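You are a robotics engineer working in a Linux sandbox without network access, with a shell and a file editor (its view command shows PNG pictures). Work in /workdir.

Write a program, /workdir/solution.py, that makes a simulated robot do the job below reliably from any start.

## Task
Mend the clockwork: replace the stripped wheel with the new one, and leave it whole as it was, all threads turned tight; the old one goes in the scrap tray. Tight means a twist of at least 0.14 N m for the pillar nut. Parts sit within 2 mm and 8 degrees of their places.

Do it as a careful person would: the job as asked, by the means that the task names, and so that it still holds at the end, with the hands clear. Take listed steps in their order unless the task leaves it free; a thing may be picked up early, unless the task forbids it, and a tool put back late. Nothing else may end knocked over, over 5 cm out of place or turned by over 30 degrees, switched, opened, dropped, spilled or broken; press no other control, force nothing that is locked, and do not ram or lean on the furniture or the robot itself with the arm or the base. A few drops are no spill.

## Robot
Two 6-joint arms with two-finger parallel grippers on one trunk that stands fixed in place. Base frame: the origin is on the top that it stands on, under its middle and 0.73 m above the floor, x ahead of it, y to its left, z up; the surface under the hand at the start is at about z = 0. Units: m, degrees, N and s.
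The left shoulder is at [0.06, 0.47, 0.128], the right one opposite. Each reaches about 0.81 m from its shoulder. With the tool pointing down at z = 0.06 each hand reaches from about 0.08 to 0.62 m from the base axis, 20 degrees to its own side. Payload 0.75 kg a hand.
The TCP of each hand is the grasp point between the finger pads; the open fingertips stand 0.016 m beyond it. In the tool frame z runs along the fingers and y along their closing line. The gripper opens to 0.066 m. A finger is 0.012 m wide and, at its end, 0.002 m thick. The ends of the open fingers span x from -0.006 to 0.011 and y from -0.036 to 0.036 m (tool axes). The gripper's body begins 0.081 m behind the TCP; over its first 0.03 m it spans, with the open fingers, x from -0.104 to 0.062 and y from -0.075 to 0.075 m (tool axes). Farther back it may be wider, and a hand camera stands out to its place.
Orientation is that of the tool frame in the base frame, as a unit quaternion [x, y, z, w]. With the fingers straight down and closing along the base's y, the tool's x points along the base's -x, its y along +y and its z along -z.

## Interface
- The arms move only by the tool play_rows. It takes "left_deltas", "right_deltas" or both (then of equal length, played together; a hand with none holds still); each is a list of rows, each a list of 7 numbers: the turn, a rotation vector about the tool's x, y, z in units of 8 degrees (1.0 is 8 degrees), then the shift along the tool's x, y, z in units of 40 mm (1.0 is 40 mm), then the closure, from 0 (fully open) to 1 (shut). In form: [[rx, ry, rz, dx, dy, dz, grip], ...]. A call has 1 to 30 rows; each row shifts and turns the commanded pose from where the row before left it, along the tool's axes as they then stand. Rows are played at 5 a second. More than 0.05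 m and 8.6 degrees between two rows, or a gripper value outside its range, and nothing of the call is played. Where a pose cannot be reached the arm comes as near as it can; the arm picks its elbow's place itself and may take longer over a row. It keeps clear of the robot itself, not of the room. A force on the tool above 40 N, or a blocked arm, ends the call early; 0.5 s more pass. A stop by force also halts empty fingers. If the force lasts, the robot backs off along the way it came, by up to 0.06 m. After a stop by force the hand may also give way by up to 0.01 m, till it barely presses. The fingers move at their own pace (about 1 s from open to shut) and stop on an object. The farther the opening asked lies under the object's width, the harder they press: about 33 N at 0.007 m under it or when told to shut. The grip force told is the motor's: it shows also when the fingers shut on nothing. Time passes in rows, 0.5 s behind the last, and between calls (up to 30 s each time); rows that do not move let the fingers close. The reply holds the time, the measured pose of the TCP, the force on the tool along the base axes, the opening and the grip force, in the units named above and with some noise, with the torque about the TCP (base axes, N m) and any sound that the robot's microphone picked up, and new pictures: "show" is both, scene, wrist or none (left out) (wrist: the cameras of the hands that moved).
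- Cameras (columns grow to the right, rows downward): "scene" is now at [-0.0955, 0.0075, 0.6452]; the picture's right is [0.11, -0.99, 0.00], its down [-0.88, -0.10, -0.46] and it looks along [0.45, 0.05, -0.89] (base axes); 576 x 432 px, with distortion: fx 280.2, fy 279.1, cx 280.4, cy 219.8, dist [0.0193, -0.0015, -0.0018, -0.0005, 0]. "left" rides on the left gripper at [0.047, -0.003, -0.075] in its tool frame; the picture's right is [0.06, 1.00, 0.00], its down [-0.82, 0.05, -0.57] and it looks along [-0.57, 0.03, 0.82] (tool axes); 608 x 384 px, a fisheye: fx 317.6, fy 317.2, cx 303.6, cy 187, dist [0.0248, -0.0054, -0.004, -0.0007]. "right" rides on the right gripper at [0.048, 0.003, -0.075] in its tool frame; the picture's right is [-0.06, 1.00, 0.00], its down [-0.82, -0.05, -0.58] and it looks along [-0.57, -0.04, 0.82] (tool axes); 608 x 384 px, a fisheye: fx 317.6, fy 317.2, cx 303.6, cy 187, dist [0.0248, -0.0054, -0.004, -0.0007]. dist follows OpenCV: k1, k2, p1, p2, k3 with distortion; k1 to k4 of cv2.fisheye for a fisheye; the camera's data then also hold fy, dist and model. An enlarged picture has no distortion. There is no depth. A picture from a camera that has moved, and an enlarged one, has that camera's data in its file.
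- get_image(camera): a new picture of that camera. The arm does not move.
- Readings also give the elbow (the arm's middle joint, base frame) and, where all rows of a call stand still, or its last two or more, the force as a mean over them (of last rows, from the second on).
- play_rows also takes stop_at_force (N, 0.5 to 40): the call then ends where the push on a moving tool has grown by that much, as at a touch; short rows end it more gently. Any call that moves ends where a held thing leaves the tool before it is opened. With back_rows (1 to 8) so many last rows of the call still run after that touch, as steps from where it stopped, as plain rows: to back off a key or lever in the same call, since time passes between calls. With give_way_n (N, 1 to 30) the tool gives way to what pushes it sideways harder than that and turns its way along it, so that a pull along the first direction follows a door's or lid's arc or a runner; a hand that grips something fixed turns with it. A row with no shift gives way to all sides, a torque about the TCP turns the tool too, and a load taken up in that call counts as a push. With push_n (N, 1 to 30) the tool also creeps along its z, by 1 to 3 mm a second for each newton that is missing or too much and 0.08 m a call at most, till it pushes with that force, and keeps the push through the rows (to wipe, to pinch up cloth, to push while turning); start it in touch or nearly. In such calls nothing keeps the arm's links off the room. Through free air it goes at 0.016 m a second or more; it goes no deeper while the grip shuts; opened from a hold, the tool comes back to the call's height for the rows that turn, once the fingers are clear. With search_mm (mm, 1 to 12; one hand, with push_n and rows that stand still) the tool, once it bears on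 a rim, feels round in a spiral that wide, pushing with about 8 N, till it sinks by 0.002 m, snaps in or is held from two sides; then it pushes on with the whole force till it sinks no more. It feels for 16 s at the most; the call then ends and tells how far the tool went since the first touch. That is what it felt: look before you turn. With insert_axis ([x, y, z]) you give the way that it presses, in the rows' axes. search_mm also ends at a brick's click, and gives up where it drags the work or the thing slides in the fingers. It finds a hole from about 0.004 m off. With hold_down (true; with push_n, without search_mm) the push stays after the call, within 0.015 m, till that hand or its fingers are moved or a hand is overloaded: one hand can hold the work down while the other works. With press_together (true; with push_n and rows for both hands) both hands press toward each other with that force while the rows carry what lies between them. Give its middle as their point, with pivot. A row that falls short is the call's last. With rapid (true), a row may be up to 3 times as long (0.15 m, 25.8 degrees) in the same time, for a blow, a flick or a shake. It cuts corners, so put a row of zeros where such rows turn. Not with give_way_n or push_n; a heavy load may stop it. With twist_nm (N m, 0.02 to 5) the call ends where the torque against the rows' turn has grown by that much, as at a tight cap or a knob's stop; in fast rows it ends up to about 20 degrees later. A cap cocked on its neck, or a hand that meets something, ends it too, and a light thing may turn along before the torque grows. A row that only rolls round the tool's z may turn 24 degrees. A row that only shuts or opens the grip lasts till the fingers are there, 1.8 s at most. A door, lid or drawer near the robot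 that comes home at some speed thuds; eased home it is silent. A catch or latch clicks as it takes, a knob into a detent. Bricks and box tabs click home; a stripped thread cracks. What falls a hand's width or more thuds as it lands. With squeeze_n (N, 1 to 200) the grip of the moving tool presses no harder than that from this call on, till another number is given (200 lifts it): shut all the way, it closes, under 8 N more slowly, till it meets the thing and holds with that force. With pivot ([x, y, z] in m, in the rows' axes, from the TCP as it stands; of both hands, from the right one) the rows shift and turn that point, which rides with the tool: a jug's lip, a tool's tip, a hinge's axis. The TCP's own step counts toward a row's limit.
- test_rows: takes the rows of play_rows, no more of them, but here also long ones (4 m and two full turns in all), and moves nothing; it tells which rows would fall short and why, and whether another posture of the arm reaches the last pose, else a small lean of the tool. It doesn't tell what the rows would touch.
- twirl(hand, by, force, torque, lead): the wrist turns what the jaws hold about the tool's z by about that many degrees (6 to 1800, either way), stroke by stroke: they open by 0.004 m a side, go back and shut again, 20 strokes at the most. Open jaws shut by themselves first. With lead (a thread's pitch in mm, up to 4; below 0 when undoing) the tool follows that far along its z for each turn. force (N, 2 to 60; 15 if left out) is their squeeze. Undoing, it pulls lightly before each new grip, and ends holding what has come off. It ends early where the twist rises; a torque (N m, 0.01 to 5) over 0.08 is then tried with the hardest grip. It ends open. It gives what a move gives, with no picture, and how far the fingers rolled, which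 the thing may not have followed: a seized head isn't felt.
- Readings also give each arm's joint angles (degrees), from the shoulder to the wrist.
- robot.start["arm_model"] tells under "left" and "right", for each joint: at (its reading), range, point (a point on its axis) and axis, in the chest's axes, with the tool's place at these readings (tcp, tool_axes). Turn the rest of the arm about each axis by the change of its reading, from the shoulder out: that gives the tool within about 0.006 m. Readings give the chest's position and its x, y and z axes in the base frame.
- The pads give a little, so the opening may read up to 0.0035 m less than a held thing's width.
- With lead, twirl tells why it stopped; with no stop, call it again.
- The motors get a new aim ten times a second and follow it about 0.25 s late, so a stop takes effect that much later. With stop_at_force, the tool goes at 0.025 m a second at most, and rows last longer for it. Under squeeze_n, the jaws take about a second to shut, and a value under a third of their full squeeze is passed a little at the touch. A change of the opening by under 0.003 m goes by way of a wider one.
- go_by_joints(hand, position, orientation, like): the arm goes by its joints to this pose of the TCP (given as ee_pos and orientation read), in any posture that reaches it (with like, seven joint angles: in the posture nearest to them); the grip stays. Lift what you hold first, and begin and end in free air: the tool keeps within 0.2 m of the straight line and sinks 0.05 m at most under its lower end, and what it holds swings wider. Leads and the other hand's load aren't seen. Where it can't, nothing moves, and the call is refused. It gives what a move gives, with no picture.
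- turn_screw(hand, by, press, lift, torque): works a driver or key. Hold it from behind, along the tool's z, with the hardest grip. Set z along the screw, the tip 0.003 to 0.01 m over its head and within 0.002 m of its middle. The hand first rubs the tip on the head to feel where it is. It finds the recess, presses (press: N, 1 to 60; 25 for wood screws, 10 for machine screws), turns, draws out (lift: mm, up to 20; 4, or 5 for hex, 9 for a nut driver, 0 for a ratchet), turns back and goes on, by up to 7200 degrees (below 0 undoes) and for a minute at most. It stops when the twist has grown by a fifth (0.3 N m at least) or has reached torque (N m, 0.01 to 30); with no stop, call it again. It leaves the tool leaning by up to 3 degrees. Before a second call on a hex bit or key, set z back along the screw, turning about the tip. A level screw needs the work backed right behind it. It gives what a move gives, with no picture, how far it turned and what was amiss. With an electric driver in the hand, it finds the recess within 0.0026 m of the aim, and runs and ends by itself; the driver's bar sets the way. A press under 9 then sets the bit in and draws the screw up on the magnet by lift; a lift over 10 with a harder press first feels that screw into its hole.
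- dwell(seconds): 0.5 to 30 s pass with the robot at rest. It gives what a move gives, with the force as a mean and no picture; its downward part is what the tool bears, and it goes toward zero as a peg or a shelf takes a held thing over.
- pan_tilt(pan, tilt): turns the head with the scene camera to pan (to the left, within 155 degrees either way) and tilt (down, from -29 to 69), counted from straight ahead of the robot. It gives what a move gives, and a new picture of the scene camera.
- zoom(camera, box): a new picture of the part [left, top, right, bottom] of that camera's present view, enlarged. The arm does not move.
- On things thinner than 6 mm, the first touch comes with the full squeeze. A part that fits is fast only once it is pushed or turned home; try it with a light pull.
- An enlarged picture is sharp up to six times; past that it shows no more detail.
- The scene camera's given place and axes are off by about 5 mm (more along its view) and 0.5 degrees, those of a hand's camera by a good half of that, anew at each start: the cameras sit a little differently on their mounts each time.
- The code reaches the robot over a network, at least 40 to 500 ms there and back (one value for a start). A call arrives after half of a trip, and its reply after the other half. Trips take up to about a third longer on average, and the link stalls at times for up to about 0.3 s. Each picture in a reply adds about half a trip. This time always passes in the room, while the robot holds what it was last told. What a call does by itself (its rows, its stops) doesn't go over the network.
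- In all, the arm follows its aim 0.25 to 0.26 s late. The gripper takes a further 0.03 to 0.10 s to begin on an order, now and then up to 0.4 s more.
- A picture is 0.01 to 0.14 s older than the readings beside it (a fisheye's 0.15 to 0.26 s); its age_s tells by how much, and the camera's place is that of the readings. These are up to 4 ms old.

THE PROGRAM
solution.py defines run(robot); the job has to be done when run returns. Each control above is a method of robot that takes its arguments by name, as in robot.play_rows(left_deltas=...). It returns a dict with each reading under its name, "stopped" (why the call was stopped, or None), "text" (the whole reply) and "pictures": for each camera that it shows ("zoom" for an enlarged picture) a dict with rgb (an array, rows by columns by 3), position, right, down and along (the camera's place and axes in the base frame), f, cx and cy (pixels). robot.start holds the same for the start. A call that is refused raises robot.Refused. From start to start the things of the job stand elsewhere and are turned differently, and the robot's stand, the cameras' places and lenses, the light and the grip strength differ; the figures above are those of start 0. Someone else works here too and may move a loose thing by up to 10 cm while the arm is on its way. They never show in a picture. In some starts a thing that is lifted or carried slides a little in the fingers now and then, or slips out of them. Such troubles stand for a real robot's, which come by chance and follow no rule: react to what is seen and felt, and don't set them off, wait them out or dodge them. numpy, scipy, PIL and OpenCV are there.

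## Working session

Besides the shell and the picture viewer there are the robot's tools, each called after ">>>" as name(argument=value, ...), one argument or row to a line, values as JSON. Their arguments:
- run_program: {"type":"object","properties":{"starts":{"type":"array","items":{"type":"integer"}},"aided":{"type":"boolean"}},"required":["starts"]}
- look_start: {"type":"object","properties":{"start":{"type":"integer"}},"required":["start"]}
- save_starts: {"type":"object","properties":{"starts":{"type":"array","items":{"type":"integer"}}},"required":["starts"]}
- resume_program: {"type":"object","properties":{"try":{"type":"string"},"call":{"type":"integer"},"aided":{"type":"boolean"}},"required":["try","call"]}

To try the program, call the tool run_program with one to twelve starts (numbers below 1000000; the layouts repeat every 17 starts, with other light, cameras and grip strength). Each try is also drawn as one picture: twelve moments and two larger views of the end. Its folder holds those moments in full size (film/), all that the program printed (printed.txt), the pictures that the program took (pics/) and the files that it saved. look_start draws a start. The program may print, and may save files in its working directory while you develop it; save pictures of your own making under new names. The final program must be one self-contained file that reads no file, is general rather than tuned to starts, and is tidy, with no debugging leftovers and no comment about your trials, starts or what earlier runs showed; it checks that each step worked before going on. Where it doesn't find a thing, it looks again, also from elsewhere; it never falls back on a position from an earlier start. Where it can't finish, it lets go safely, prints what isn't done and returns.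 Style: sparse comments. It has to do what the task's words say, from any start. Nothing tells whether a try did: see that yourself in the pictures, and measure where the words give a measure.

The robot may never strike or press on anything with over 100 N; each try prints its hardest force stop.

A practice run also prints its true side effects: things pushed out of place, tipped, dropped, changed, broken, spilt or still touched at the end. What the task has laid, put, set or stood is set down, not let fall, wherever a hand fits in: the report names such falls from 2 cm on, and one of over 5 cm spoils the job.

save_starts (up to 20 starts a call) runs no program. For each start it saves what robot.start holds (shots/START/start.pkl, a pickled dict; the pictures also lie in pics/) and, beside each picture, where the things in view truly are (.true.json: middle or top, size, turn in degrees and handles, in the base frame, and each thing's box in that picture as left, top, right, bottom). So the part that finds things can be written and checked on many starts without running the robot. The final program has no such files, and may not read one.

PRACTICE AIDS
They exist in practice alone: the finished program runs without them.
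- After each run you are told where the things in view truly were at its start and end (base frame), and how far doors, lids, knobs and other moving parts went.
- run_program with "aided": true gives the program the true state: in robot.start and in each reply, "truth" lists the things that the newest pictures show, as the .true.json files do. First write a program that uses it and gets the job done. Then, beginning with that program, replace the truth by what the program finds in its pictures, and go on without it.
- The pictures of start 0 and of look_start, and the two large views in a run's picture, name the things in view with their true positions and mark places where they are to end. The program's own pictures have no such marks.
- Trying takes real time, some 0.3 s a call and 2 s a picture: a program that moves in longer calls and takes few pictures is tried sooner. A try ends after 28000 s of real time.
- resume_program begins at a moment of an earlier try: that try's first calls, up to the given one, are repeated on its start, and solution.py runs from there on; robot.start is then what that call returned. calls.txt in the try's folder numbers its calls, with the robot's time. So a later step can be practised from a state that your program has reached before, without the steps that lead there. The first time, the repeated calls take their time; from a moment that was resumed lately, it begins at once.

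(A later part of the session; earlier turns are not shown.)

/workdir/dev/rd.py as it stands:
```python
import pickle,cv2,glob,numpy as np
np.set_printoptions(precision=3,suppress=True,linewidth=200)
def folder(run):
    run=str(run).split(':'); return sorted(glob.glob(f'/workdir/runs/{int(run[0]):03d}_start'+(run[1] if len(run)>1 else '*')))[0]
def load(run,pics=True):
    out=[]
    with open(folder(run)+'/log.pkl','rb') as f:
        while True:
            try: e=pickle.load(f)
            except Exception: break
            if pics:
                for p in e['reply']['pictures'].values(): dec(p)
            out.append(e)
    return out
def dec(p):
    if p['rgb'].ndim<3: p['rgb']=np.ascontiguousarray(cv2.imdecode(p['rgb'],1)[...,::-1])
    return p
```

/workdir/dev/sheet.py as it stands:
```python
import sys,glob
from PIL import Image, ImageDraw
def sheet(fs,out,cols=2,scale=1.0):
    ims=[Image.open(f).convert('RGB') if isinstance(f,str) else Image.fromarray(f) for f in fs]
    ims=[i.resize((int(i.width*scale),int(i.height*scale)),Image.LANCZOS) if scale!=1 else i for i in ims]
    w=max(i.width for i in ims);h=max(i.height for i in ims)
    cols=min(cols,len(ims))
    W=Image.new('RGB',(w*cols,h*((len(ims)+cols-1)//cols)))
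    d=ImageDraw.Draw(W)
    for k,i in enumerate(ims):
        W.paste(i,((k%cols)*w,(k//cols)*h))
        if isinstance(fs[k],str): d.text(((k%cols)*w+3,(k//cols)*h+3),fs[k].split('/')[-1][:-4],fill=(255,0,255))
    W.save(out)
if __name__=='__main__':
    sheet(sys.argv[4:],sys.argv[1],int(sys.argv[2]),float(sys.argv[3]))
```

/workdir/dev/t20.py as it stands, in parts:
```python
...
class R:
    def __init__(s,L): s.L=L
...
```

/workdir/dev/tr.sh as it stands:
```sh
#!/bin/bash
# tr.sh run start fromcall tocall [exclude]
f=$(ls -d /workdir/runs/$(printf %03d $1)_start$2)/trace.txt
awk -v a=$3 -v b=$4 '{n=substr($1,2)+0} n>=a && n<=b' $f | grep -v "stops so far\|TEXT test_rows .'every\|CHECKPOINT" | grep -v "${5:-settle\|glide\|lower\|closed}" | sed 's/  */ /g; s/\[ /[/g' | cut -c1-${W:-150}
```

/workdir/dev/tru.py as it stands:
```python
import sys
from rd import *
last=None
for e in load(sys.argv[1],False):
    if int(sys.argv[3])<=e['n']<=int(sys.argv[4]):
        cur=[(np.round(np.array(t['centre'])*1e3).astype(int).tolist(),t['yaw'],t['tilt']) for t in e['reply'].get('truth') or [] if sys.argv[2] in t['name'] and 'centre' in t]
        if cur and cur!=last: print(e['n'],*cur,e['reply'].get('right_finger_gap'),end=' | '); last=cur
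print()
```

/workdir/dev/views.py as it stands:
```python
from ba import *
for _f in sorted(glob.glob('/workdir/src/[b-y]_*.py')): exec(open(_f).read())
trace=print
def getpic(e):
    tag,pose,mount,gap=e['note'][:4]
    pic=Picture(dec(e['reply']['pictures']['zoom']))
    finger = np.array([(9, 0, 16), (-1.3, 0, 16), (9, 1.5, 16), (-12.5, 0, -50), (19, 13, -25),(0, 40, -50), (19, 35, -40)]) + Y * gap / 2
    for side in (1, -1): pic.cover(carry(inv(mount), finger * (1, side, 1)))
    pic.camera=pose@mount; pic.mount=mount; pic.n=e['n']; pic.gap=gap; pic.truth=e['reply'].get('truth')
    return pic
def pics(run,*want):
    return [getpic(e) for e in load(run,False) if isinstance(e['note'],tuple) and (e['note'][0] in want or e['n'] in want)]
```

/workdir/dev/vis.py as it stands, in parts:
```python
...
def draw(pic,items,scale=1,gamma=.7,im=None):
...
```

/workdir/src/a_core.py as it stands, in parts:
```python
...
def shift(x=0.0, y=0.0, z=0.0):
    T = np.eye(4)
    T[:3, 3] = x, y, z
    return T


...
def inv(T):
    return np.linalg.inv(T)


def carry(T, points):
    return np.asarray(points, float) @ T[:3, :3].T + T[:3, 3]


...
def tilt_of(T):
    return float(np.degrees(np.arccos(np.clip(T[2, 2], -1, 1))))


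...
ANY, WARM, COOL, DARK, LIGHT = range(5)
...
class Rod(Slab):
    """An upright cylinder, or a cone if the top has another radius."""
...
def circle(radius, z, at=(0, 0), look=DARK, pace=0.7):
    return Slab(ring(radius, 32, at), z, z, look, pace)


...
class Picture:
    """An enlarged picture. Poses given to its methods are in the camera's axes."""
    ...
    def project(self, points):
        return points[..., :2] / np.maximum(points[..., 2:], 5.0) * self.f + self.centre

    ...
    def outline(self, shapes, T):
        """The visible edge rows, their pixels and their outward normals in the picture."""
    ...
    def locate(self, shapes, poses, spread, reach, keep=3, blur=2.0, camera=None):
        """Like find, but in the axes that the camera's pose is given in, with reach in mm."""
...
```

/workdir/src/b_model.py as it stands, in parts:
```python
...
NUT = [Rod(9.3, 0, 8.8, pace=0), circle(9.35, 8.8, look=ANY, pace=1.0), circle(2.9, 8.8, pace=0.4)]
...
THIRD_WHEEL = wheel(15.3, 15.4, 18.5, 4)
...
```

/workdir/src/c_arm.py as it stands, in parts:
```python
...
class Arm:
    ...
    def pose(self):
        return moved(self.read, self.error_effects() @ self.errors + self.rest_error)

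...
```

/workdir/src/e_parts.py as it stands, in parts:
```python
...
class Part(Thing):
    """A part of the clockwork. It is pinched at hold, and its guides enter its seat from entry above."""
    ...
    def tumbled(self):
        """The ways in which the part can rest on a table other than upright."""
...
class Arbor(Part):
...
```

```bash
cd /workdir/dev; python3 tru.py 21:28 "new wheel" 0 200; W=170 ./tr.sh 21 28 0 20 | head -20; W=200 ./tr.sh 21 28 163 186 "closed" | grep -v TRUE
```

```text
0 ([77, -252, 17], 92.0, 38) 0.0659 | 
[9] oblong frame 0.69 [172.62 65.21 6.09] 0.06 0.25
[11] oblong block 0.91 [111.64 -182.72 1.22] 36.85 0.08
[12] oblong scrap tray 0.66 [35.86 285.43 -1.1 ] -28.68 0.55
[13] part new wheel [170.28 291.53] 0.12 [158.43 302.58 -0.1 ] 75.67 1.21
[13] part new wheel [170.28 291.53] 0.58 [189.5 295.67 23.93] 93.53 121.26
[14] part new wheel [82.31 -253.86] 0.30 [80.22 -247.36 0.06] 85.37 2.52
[14] part new wheel [82.31 -253.86] 0.58 [81.76 -240.31 0.01] 177.26 38.18
[15] part new wheel [137.15 -35.75] 0.24 [123.8 -24.21 -0.01] -0.41 2.93
[15] part new wheel [137.15 -35.75] 0.38 [135.18 -21.19 23.96] 76.00 115.78
[16] part new wheel [137.15 167.75] 0.23 [123.42 153.3 -0.11] 2.55 4.83
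[16] part new wheel [137.15 167.75] 0.37 [135.13 151.54 23.88] 55.59 114.70
[17] part new wheel [38. -155.] 0.13 [33.02 -150.55 0.01] 31.80 0.74
[17] part new wheel [38. -155.] 0.18 [50.6 -143.26 0.13] 121.51 35.29
[18] part new wheel [198. -218.] 0.10 [181.74 -203.96 0.01] 13.28 3.41
[18] part new wheel [198. -218.] 0.60 [186.33 -232.49 23.93] 17.38 119.42
[18] === STEP 0 take_off far nut
[20] fix 0.73 [7.05 -4.82 0.6 -1.74 -1.61 2.2 ]
[163] wound 324 17.50 -0.13 [0.5, 8.7, 3.1] [(-5.0, 0.063), (18.0, 0.0)]
[165] settle [2.31 -1.62 1.59 -0.1 0.37 -0.75] 2.82 [-0.07 -1.52 -0.19 -0.15 -0.12 -0.07]
[166] settle [0.85 1.04 1.7 0.41 0.08 -0.01] 1.35 [-0.1 -1.54 -0.19 -0.12 -0.12 -0.1 ]
[167] settle [-1.41 -0.81 1.37 -0.04 0.63 0.31] 1.62 [-0.1 -1.6 -0.19 -0.03 -0.08 -0.2 ]
[168] settle [-0.09 1.25 0.97 0.48 0.17 0.16] 1.26 [-0.1 -1.64 -0.19 -0.04 -0.17 -0.23]
[170] wound 324 17.50 -0.06 [1.1, 4.8, 0.3] [(-50.0, 0.063), (18.0, 0.0)]
[172] settle [3.03 -0.87 1. 0.02 -0.03 -0.98] 3.15 [-0.1 -1.64 -0.19 -0.04 -0.17 -0.23]
[173] settle [-0.23 1.35 0.07 0.6 0.83 0.1 ] 1.37 [-0.1 -1.66 -0.19 -0.02 -0.3 -0.27]
[174] settle [-0.3 -1.14 0.19 -0.24 0.03 -0.01] 1.17 [-0.1 -1.66 -0.19 -0.01 -0.17 -0.26]
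[176] wound 324 18.40 -0.10 [1.4, 12.3, 5.8] [(-86.0, 0.069), (18.0, 0.0)]
[178] settle [0.91 -2.47 -4.49 -0.73 0.16 -0.89] 2.63 [-0.1 -1.66 -0.19 -0.01 -0.17 -0.26]
[179] settle [-0.23 -0.88 -3.84 -0.34 0.44 -0.32] 0.91 [-0.1 -1.52 -0.19 -0.01 -0.08 -0.16]
[180] settle [-0.01 0.53 -2.63 0.07 0.23 0.01] 0.53 [-0.1 -1.43 -0.19 -0.05 -0.13 -0.13]
[181] settle [0.2 1.05 1.05 0.48 0.17 0.01] 1.07 [-0.1 -1.47 -0.19 -0.04 -0.2 -0.14]
[182] settle [-0.32 -1.67 0.38 -0.26 0.37 -0.01] 1.70 [-0.1 -1.48 -0.19 -0.04 -0.07 -0.14]
[183] settle [-0.18 0.25 0.55 0.13 0.47 0.08] 0.30 [-0.1 -1.48 -0.19 -0.02 -0.01 -0.14]
[185] TROUBLE the fingers missed the near nut
```

```bash
cd /workdir/dev; python3 - <<'E'
import json,glob
for f in sorted(glob.glob('/workdir/shots/*/pics/*scene*.true.json'),key=lambda s:int(s.split('/')[3])):
    d=json.load(open(f)); d=d if isinstance(d,list) else d.get('things',d)
    print(f.split('/')[3],[(t['name'][:9],[round(x*1000) for x in t['centre']],t.get('yaw'),t.get('tilt')) for t in d if t['name'] in('new wheel','brass frame') and 'centre' in t])
E
```

```text
0 [('new wheel', [69, -167, 21], 124.0, 0), ('brass fra', [171, -35, 43], -90.0, 0)]
1 [('new wheel', [42, -95, 21], 63.0, 0), ('brass fra', [171, -85, 43], -90.0, 0)]
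2 [('new wheel', [75, -86, 21], -53.0, 0), ('brass fra', [171, -35, 43], -90.0, 0)]
3 [('new wheel', [285, -125, 21], 58.0, 0), ('brass fra', [171, 15, 43], -90.0, 0)]
4 [('new wheel', [280, -68, 21], 32.0, 0), ('brass fra', [171, -85, 43], -90.0, 0)]
5 [('new wheel', [52, -176, 21], 77.0, 0), ('brass fra', [171, -35, 43], -90.0, 0)]
6 [('new wheel', [330, -28, 21], -138.0, 0), ('brass fra', [121, 15, 43], -90.0, 0)]
7 [('new wheel', [167, -152, 21], -49.0, 0), ('brass fra', [171, 65, 43], -90.0, 0)]
8 [('new wheel', [74, -99, 21], 154.0, 0), ('brass fra', [171, 15, 43], -90.0, 0)]
9 [('new wheel', [9, -192, 21], -163.0, 0), ('brass fra', [171, -35, 43], -90.0, 0)]
10 [('new wheel', [275, -150, 21], -88.0, 0), ('brass fra', [121, 15, 43], -90.0, 0)]
11 [('new wheel', [77, -252, 17], 92.0, 38), ('brass fra', [171, 65, 43], -90.0, 0)]
12 [('new wheel', [84, -22, 21], -6.0, 0), ('brass fra', [171, 65, 43], -90.0, 0)]
13 [('new wheel', [298, 26, 21], 114.0, 0), ('brass fra', [171, 65, 43], -90.0, 0)]
14 [('new wheel', [38, -196, 21], 18.0, 0), ('brass fra', [171, -85, 43], -90.0, 0)]
15 [('new wheel', [142, -199, 21], 118.0, 0), ('brass fra', [121, -35, 43], -90.0, 0)]
16 [('new wheel', [35, -94, 21], -121.0, 0), ('brass fra', [171, -35, 43], -90.0, 0)]
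```

```bash
cd /workdir; grep -l "left the tool" runs/*/trace.txt; grep -B8 -A6 "left the tool" runs/017_start31/trace.txt | grep -v "TRUE" | sed 's/  */ /g' | cut -c1-260 | head -40; W=260 dev/tr.sh 21 31 600 612 "xxx" | grep -v TRUE
```

```text
runs/017_start31/trace.txt
runs/019_start0/trace.txt
runs/020_start0/trace.txt
runs/021_start31/trace.txt
runs/021_start36/trace.txt
[72] closed far nut 18.20
[73] wound 0 [ 0.03 -0.43 -1.46 -0.29 0.12 0.99] 17.70 [-2.3, -2.9, 0.1] [0.0, 0.01, -0.07]
[74] closed far nut 17.70
[76] held far nut 0.61 [-0.64 -0.12 -0.43 -0.02 -0.48 -0. ] [ 3.41 -0.12 19.53] 17.70
[77] TEXT test_rows ['every row is in reach'] None
[77] easiest 0 [ 209.94 -236.52 19.52] 88.37 0.23 129.84
[78] TEXT play_rows ['stopped in row 11 (right hand): the held thing left the tool; the commanded pose is now the measured one'] stopped in row 11 (right hand): the held thing left the tool; the commanded pose is now the measured one
[600] lower [0.27 -0.27 -5.2 -0.01 0.22 0.05] 2.50 2.71 [0.7, 0.3, 2.2]
[601] lower [0.9 -0.17 -2.7 -0.01 0.22 0.04] 2.50 2.50 [-0.1, 1.1, 1.8]
[602] lower [1.02 0.02 -1.29 -0.01 0.22 0.03] 2.50 1.40 [-0.3, 0.0, 6.5]
[603] lower [0.92 0.02 -1.29 -0.01 0.21 0.03] 2.50 0.00 [-2.0, -1.1, 12.7]
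[605] closed bridge 24.20
[607] TEXT play_rows ['stopped in row 1 (right hand): the held thing left the tool; the commanded pose is now the measured one'] stopped in row 1 (right hand): the held thing left the tool; the commanded pose is now the measured one
[607] TROUBLE the right arm was stopped: stopped in row 1 (right hand): the held thing left the tool; the commanded pose is now the measured one
[609] glide [133.33 -289.06 319.37] 68.27 [-0.21 -0. -0.65 0.36 0.16 -0.17] [1. -1. -1. -1. 1. 1.]
[612] part bridge [322.04 -273.44] 0.80 [320.9 -242.28 -0.37] 0.27 0.38
[612] === STEP 20 put_back bridge
```

```bash
cd /workdir; for r in 019_start0 020_start0 021_start36; do echo == $r; grep -B4 -m1 "left the tool" runs/$r/trace.txt | grep -v "TRUE" | sed 's/  */ /g' | cut -c1-200; done; cd dev; python3 - <<'E'
from rd import *
L=load('17:31',False)
for e in L:
    if 72<=e['n']<=78:
        r=e['reply']; print(e['n'],e['name'],r.get('time'),r.get('right_ee_pos'),r.get('right_finger_gap'),r.get('right_grip_force'),len(e['args'].get('right_deltas',[])))
e=L[-1]; print(np.array(e['args']['right_deltas']))
print([ (t['name'],t['centre'],t['tilt']) for t in e['reply']['truth'] if 'nut' in t['name']])
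E
```

```text
== 019_start0
[696] settle [-2.23 -0.08 0.23 0.05 0.1 1.23] 2.23 [-0.14 -0.32 -0.28 0.13 -0.8 0.37]
[697] settle [ 0.47 0.37 -0.04 0.17 -0.49 0.22] 0.59 [-0.14 -0.32 -0.28 0.14 -0.83 0.29]
[698] closed near nut 19.20
[698] gripped yaw 242.35 lag 0.38 gap 19.20 [-0.7, -0.9, 0.2] [0.08, -0.12, -0.05] t 1048.10 [(0.059, 118.0, 0), (0.0, -159.0, 0), (0.016, -90.0, 0)]
[699] TEXT play_rows ['stopped in row 15 (right hand): the held thing left the tool; the commanded pose is now the measured one'] stopped in row 15 (right hand): the held thing left the tool; the comm
== 020_start0
[707] settle [ 1.92 -0.38 1.44 0.34 -0.06 1.29] 1.96 [ 0.06 -0.16 -0.14 0.17 -0.87 0.56]
[708] settle [0.95 0.47 0.98 0.47 0.41 0.31] 1.06 [ 0.06 -0.18 -0.14 0.16 -0.87 0.44]
[709] closed near nut 18.80
[710] TEXT play_rows ['stopped in row 7 (right hand): the held thing left the tool; the commanded pose is now the measured one'] stopped in row 7 (right hand): the held thing left the tool; the comman
== 021_start36
[1045] TEXT play_rows ['stops so far: 1, the hardest at 45 N'] None
[1045] settle [ 0.52 -0.26 -0.09 0.56 0.82 -0.09] 0.58 [ 0.05 -0.43 -0.2 0.02 0.27 -0.42]
[1046] TEXT play_rows ['stops so far: 1, the hardest at 45 N'] None
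[1046] settle [ 0.44 -0.15 0.02 0.6 0.71 -0.31] 0.46 [ 0.01 -0.43 -0.2 0.07 0.28 -0.39]
[1047] TEXT play_rows ['stops so far: 1, the hardest at 45 N', 'stopped in row 1 (right hand): the held thing left the tool; the commanded pose is now the measured one'] stopped in row 1 (right hand):
72 play_rows 130.0 [0.1761, -0.1625, 0.0836] 0.0182 32.3 1
73 play_rows 132.4 [0.1761, -0.1549, 0.0855] 0.0177 31.9 8
74 play_rows 133.3 [0.1761, -0.1548, 0.0855] 0.0177 32.4 1
75 play_rows 135.5 [0.1774, -0.1542, 0.1022] 0.0177 32.1 7
76 zoom None None None None 0
77 test_rows None None None None 6
78 play_rows 139.0 [0.2054, -0.2328, 0.1009] 0.0 24.7 14
[[-0.013  0.072  0.002  0.015 -0.003 -0.022  1.   ]
 [-0.012  0.072  0.002  0.015 -0.003 -0.022  1.   ]
 [-0.002 -0.     0.006  0.134 -0.047 -0.005  1.   ]
 [-0.005 -0.     0.016  0.366 -0.129 -0.012  1.   ]
 [-0.006 -0.     0.022  0.5   -0.178 -0.017  1.   ]
 [-0.006 -0.     0.022  0.499 -0.179 -0.017  1.   ]
 [-0.005 -0.     0.016  0.365 -0.132 -0.013  1.   ]
 [-0.002 -0.     0.006  0.133 -0.049 -0.005  1.   ]
 [ 0.     0.    -0.     0.005 -0.001  0.138  1.   ]
 [ 0.     0.    -0.     0.012 -0.002  0.362  1.   ]
 [ 0.     0.    -0.     0.015 -0.003  0.448  1.   ]
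 [ 0.     0.    -0.     0.012 -0.002  0.362  1.   ]
 [ 0.     0.    -0.     0.005 -0.001  0.138  1.   ]
 [ 0.     0.    -0.     0.     0.     0.     1.   ]]
[('pillar nut', [0.145, -0.087, 0.063], 0), ('pillar nut', [0.075, -0.246, 0.009], 90)]
```

```bash
cd /workdir/dev; cat t20.py | head -40; cat > t23.py <<'E'
from views import *
from vis import draw
L=load('21:28',False)
ims=[]
j=Part.__new__(Arbor); Arbor.__init__(j,'n',THIRD_WHEEL,None,0,24,(0,0,17),90)
for n,at in ((13,(170.3,291.5)),(14,(82.3,-253.9)),(18,(198,-218.))):
    e=[e for e in L if e['n']==n][0]; p=Picture(dec(e['reply']['pictures']['zoom']))
    poses=[shift(*at-carry(T,j.balance)[:2])@T for T in j.tumbled()]
    fit=p.locate(j.shapes,poses,(4,4,1,4,4,8),18,8)
    T=inv(p.camera)@fit.pose
    print(n,p.size,p.f,len(poses),fit.score,tilt_of(fit.pose),len(p.outline(j.shapes,T)[0]))
    ims.append(draw(p,[(j.shapes,T)])[:400])
cv2.imwrite('../pics/a.png',np.hstack([cv2.copyMakeBorder(i,0,400-len(i),0,0,0) for i in ims])[...,::-1])
E
time python3 t23.py
```

```text
from views import *
class R:
    def __init__(s,L): s.L=L
    def zoom(s,**k): return {'pictures':{'zoom':dec(s.L.pop(0)['reply']['pictures']['zoom'])}}
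    def pan_tilt(s,**k): return {'pictures':{'scene':dec(s.L.pop(0)['reply']['pictures']['scene'])}}
ims=[]
for run in ['17:0','17:23','17:28','17:31','16:19','16:24','16:29','20:0']:
    L=load(run,False); k=[i for i,e in enumerate(L) if e['name']=='pan_tilt'][0]
    b=Bench(R(L[k:])); b.turn_head(0,0); b.chart()
    T=b.oblongs((83,103),True)[0]; b.is_filled(T)
    pic=Picture(dec(L[k+1]['reply']['pictures']['zoom']))
    rgb=pic.colours(pic.project(carry(inv(pic.camera), np.dstack([GRID, 0 * GRID[..., 0]]))))
    i,j=cell_of(T[:3,3]); sl=np.s_[i-32:i+32,j-36:j+36]
    red=np.log((rgb[..., 0] + 14) * (rgb[..., 2] + 14) / (rgb[..., 1] + 14) ** 2)
    ims.append(np.vstack([rgb[sl].astype('uint8'),np.dstack([np.clip(red[sl]*200+100,0,255)]*3).astype('uint8')]))
sheet(ims,'../pics/a.png',8,2)
13 [576 435] 2350.1 336 0.5786468084026811 121.10420181077569 284
14 [576 435] 2230.3 336 0.5828593589766661 37.90161908729628 279
18 [576 435] 2411.6 336 0.6003487547055286 119.20058758919973 283
real	0m12.672s
user	0m12.686s
sys	0m0.120s
```

View /workdir/pics/a.png

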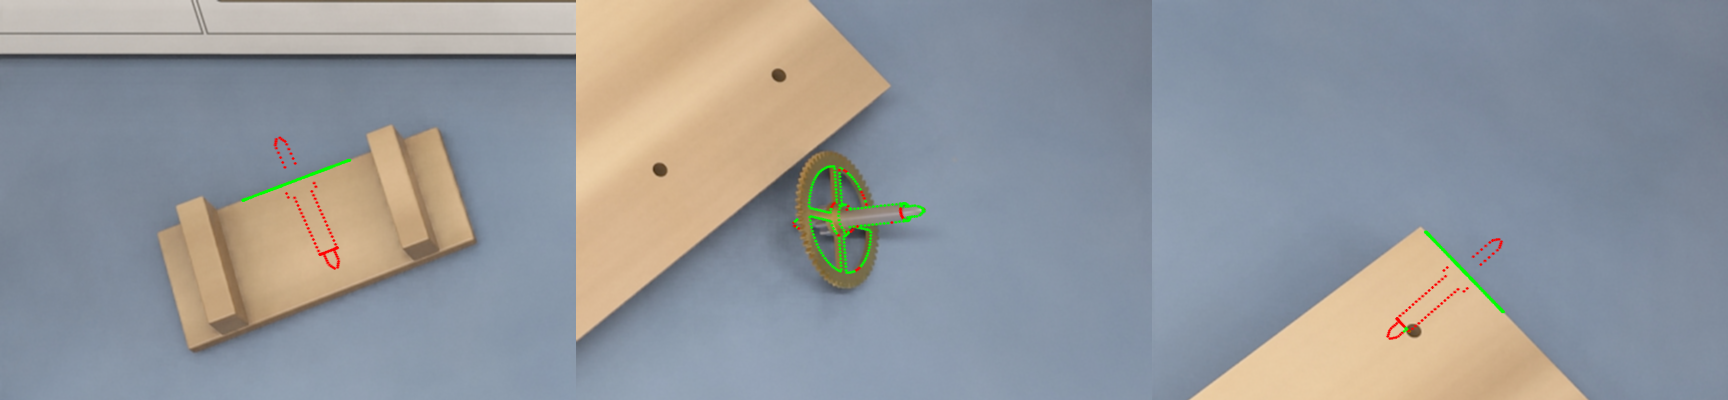

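```bash
cd /workdir/dev; cat > t24.py <<'E'
from views import *
from vis import draw
ims=[]
NUT2=[Rod(9.3,0,8.8,ANY,1.0,foot=True),circle(2.9,8.8,pace=.4),circle(2.9,0,pace=.4)]
for run,ns in (('21:35',(94,173)),('21:28',(103,)),('21:31',(96,))):
    for p in pics(run,*ns):
        T=[t for t in p.truth if 'nut' in t['name'] and t['centre'][2]<.02]
        fs=[p.locate(NUT2,[shift(*np.array(t['centre'][:2])*1e3)],(4,4,2,2,2,2),16,5) for t in T]; f=max(fs,key=lambda f:f.score)
        g=p.locate(NUT,[f.pose],(4,4,2,2,2,2),4,5)
        print(f.score,g.score,f.pose[:3,3],g.pose[:3,3])
        C=inv(p.camera)@f.pose; u,v=(p.project(carry(C,(0,0,4)))*4).astype(int)
        a=draw(p,[],4)[v-160:v+160,u-160:u+160]; b=draw(p,[(NUT2,C)],4)[v-160:v+160,u-160:u+160]
        ims.append(np.vstack([a,b]))
cv2.imwrite('../pics/a.png',np.hstack([i for i in ims if i.shape[:2]==(640,320)])[...,::-1])
for run in ('21:35','21:31','21:28','18:0','17:23','16:19','16:24','16:29','16:32','16:33'):
    import re
    ns={int(m) for m in re.findall(r'\[(\d+)\] +settle',open(folder(run)+'/trace.txt').read())}
    F=[e['reply'][s+'_ft_force'] for e in load(run,False) for s in ('left','right') if e['n'] in ns and s+'_deltas' in e['args'] and e['name']=='play_rows']
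    if F: F=np.array(F); print(run,len(F),F.min(0),F.max(0),np.percentile(F[:,2],99))
E
python3 t24.py
```

```text
0.6349226202516755 0.7078042385564484 [ 250.436 -238.96    -0.853] [ 250.427 -238.933   -0.809]
0.550190370669306 0.6442521668779235 [ 290.027 -191.03    -0.331] [ 290.005 -190.98    -0.312]
0.515603122991096 0.5761354082234708 [209.172 -90.141   0.441] [206.917 -91.168   6.932]
0.672720658372806 0.7267611486158687 [ 221.902 -239.405   -1.122] [ 221.857 -239.403   -1.218]
21:35 279 [ -2.3 -19.3  -3.9] [5.3 8.1 4.7] 4.165999999999991
21:31 274 [ -3.3 -20.   -4.2] [ 4.5 11.6  4. ] 3.7
21:28 295 [ -2.9 -15.9  -5. ] [ 2.9 15.7  3.8] 3.4
18:0 44 [-1.8 -5.1 -2.3] [1.9 4.8 3.7] 3.6140000000000003
17:23 272 [ -5.1 -11.1  -4.9] [ 4.2 13.4  4.1] 3.9
```

View /workdir/pics/a.png

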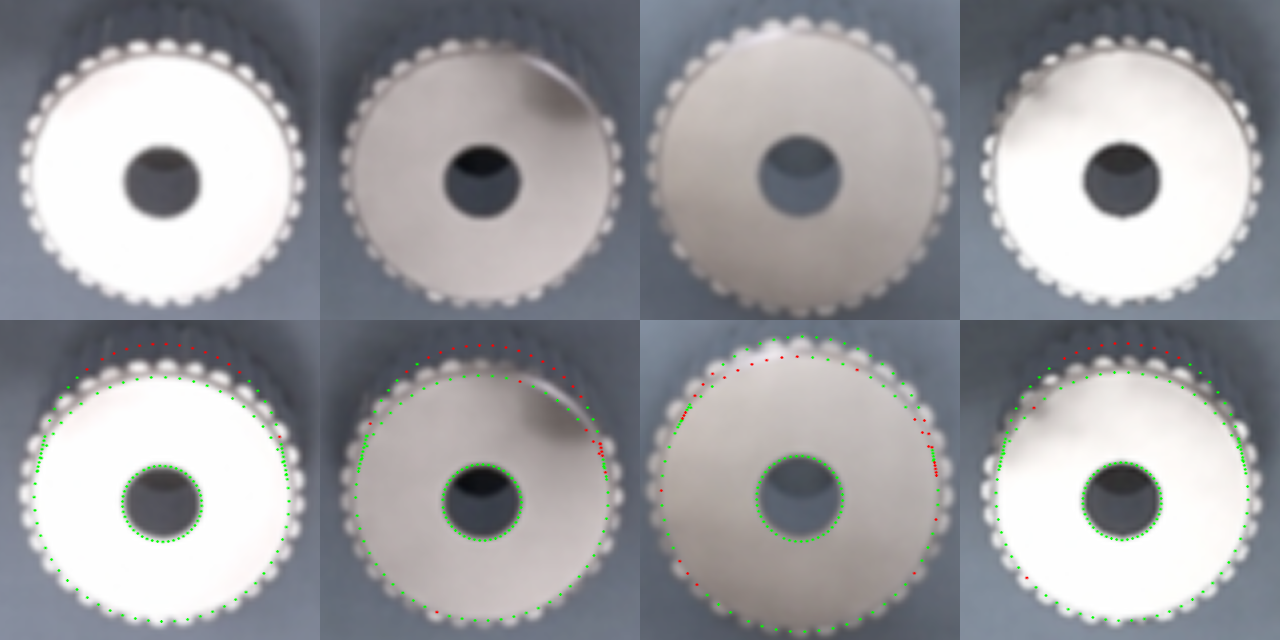

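```bash
cd /workdir/dev; cat > t24.py <<'E'
from views import *
def mk(r,c,pace): return [Rod(r,c,8.8-c,ANY,pace,foot=True),*[s for z in (0,8.8) for s in (circle(9.3,z,look=ANY,pace=1.0),circle(2.9,z,pace=.4))]]
M={'old':NUT,'a':mk(9.95,0,1.5),'b':mk(10.1,.4,1.5),'c':mk(10.1,.4,1.0),'d':mk(10.25,.4,1.5)}
for run,ns in (('21:35',(94,173)),('21:28',(103,)),('21:31',(96,178)),('21:36',range(80,200))):
    for p in pics(run,*ns):
        T=[t for t in p.truth if 'nut' in t['name'] and t['centre'][2]<.01]
        if not T or p.camera[2,3]>140: continue
        fs=[p.locate(NUT,[shift(*np.array(t['centre'][:2])*1e3)],(4,4,.5,2,2,2),16,5) for t in T]; f=max(fs,key=lambda f:f.score)
        print(run,p.n)
        for k,m in M.items():
            ray=p.camera[:3,3]-f.pose[:3,3]
            g=[p.locate(m,[shift(*ray/ray[2]*z)@f.pose],(4,4,2,.6,.6,2),2,2) for z in (-6,-3,0,3,6,9)]
            print('  ',k,sorted({(round(x.pose[2,3]),round(x.score,2)) for x in g}))
E
python3 t24.py
```

```text
21:35 94
   old [(-1, 0.7), (0, 0.69), (8, 0.64)]
   a [(0, 0.64), (1, 0.64), (2, 0.63), (2, 0.64)]
   b [(0, 0.67), (0, 0.68), (1, 0.67), (1, 0.68)]
   c [(0, 0.67), (0, 0.68), (1, 0.67), (1, 0.68)]
   d [(-1, 0.68), (0, 0.66), (0, 0.67), (1, 0.66)]
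21:35 173
   old [(-1, 0.64), (0, 0.64), (1, 0.64), (7, 0.6), (8, 0.6)]
   a [(1, 0.59), (2, 0.58), (2, 0.59), (2, 0.6)]
   b [(0, 0.6), (1, 0.6), (2, 0.6)]
   c [(0, 0.59), (1, 0.59), (1, 0.6), (2, 0.6)]
   d [(-1, 0.6), (0, 0.6), (0, 0.61), (0, 0.62), (1, 0.59), (1, 0.6)]
21:28 103
   old [(-2, 0.49), (-1, 0.49), (0, 0.49), (8, 0.6), (9, 0.6)]
   a [(1, 0.51), (1, 0.52), (2, 0.52), (3, 0.52)]
   b [(0, 0.52), (0, 0.53), (1, 0.53), (2, 0.53)]
   c [(0, 0.54), (1, 0.55)]
   d [(-1, 0.53), (0, 0.53), (0, 0.54)]
21:31 96
   old [(-2, 0.73), (-1, 0.72), (0, 0.72), (0, 0.73), (7, 0.6), (8, 0.61)]
   a [(0, 0.64), (1, 0.64), (1, 0.65)]
   b [(-1, 0.65), (-1, 0.66), (0, 0.66), (1, 0.65)]
   c [(-1, 0.64), (0, 0.64), (0, 0.65), (1, 0.64)]
   d [(-2, 0.65), (-1, 0.65), (-1, 0.66), (0, 0.65), (0, 0.66)]
21:31 178
   old [(-2, 0.66), (-2, 0.68), (-1, 0.67), (0, 0.66), (8, 0.51), (10, 0.52)]
   a [(-2, 0.62), (-1, 0.62), (0, 0.61), (0, 0.62), (1, 0.6), (3, 0.55)]
   b [(-2, 0.66), (-1, 0.66), (-1, 0.67), (0, 0.63), (0, 0.65), (1, 0.62)]
   c [(-1, 0.65), (-1, 0.67), (-1, 0.68), (0, 0.66), (0, 0.67), (9, 0.42)]
   d [(-2, 0.65), (-1, 0.64), (-1, 0.65), (0, 0.63), (9, 0.42)]
21:36 94
   old [(-2, 0.59), (-1, 0.61), (0, 0.6), (0, 0.62), (8, 0.61)]
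   a [(0, 0.58), (1, 0.59), (2, 0.58)]
   b [(0, 0.6), (0, 0.62), (1, 0.6), (1, 0.61), (1, 0.62)]
   c [(0, 0.62), (0, 0.63), (1, 0.62), (1, 0.63)]
   d [(-1, 0.61), (0, 0.6), (0, 0.61)]
21:36 178
   old [(-2, 0.67), (-1, 0.66), (-1, 0.67), (9, 0.56)]
   a [(-1, 0.57), (0, 0.56), (0, 0.57), (6, 0.45)]
   b [(-1, 0.62), (0, 0.61), (0, 0.62), (1, 0.61)]
   c [(-1, 0.6), (0, 0.6), (1, 0.59)]
   d [(-1, 0.62), (-1, 0.63), (0, 0.61)]
```

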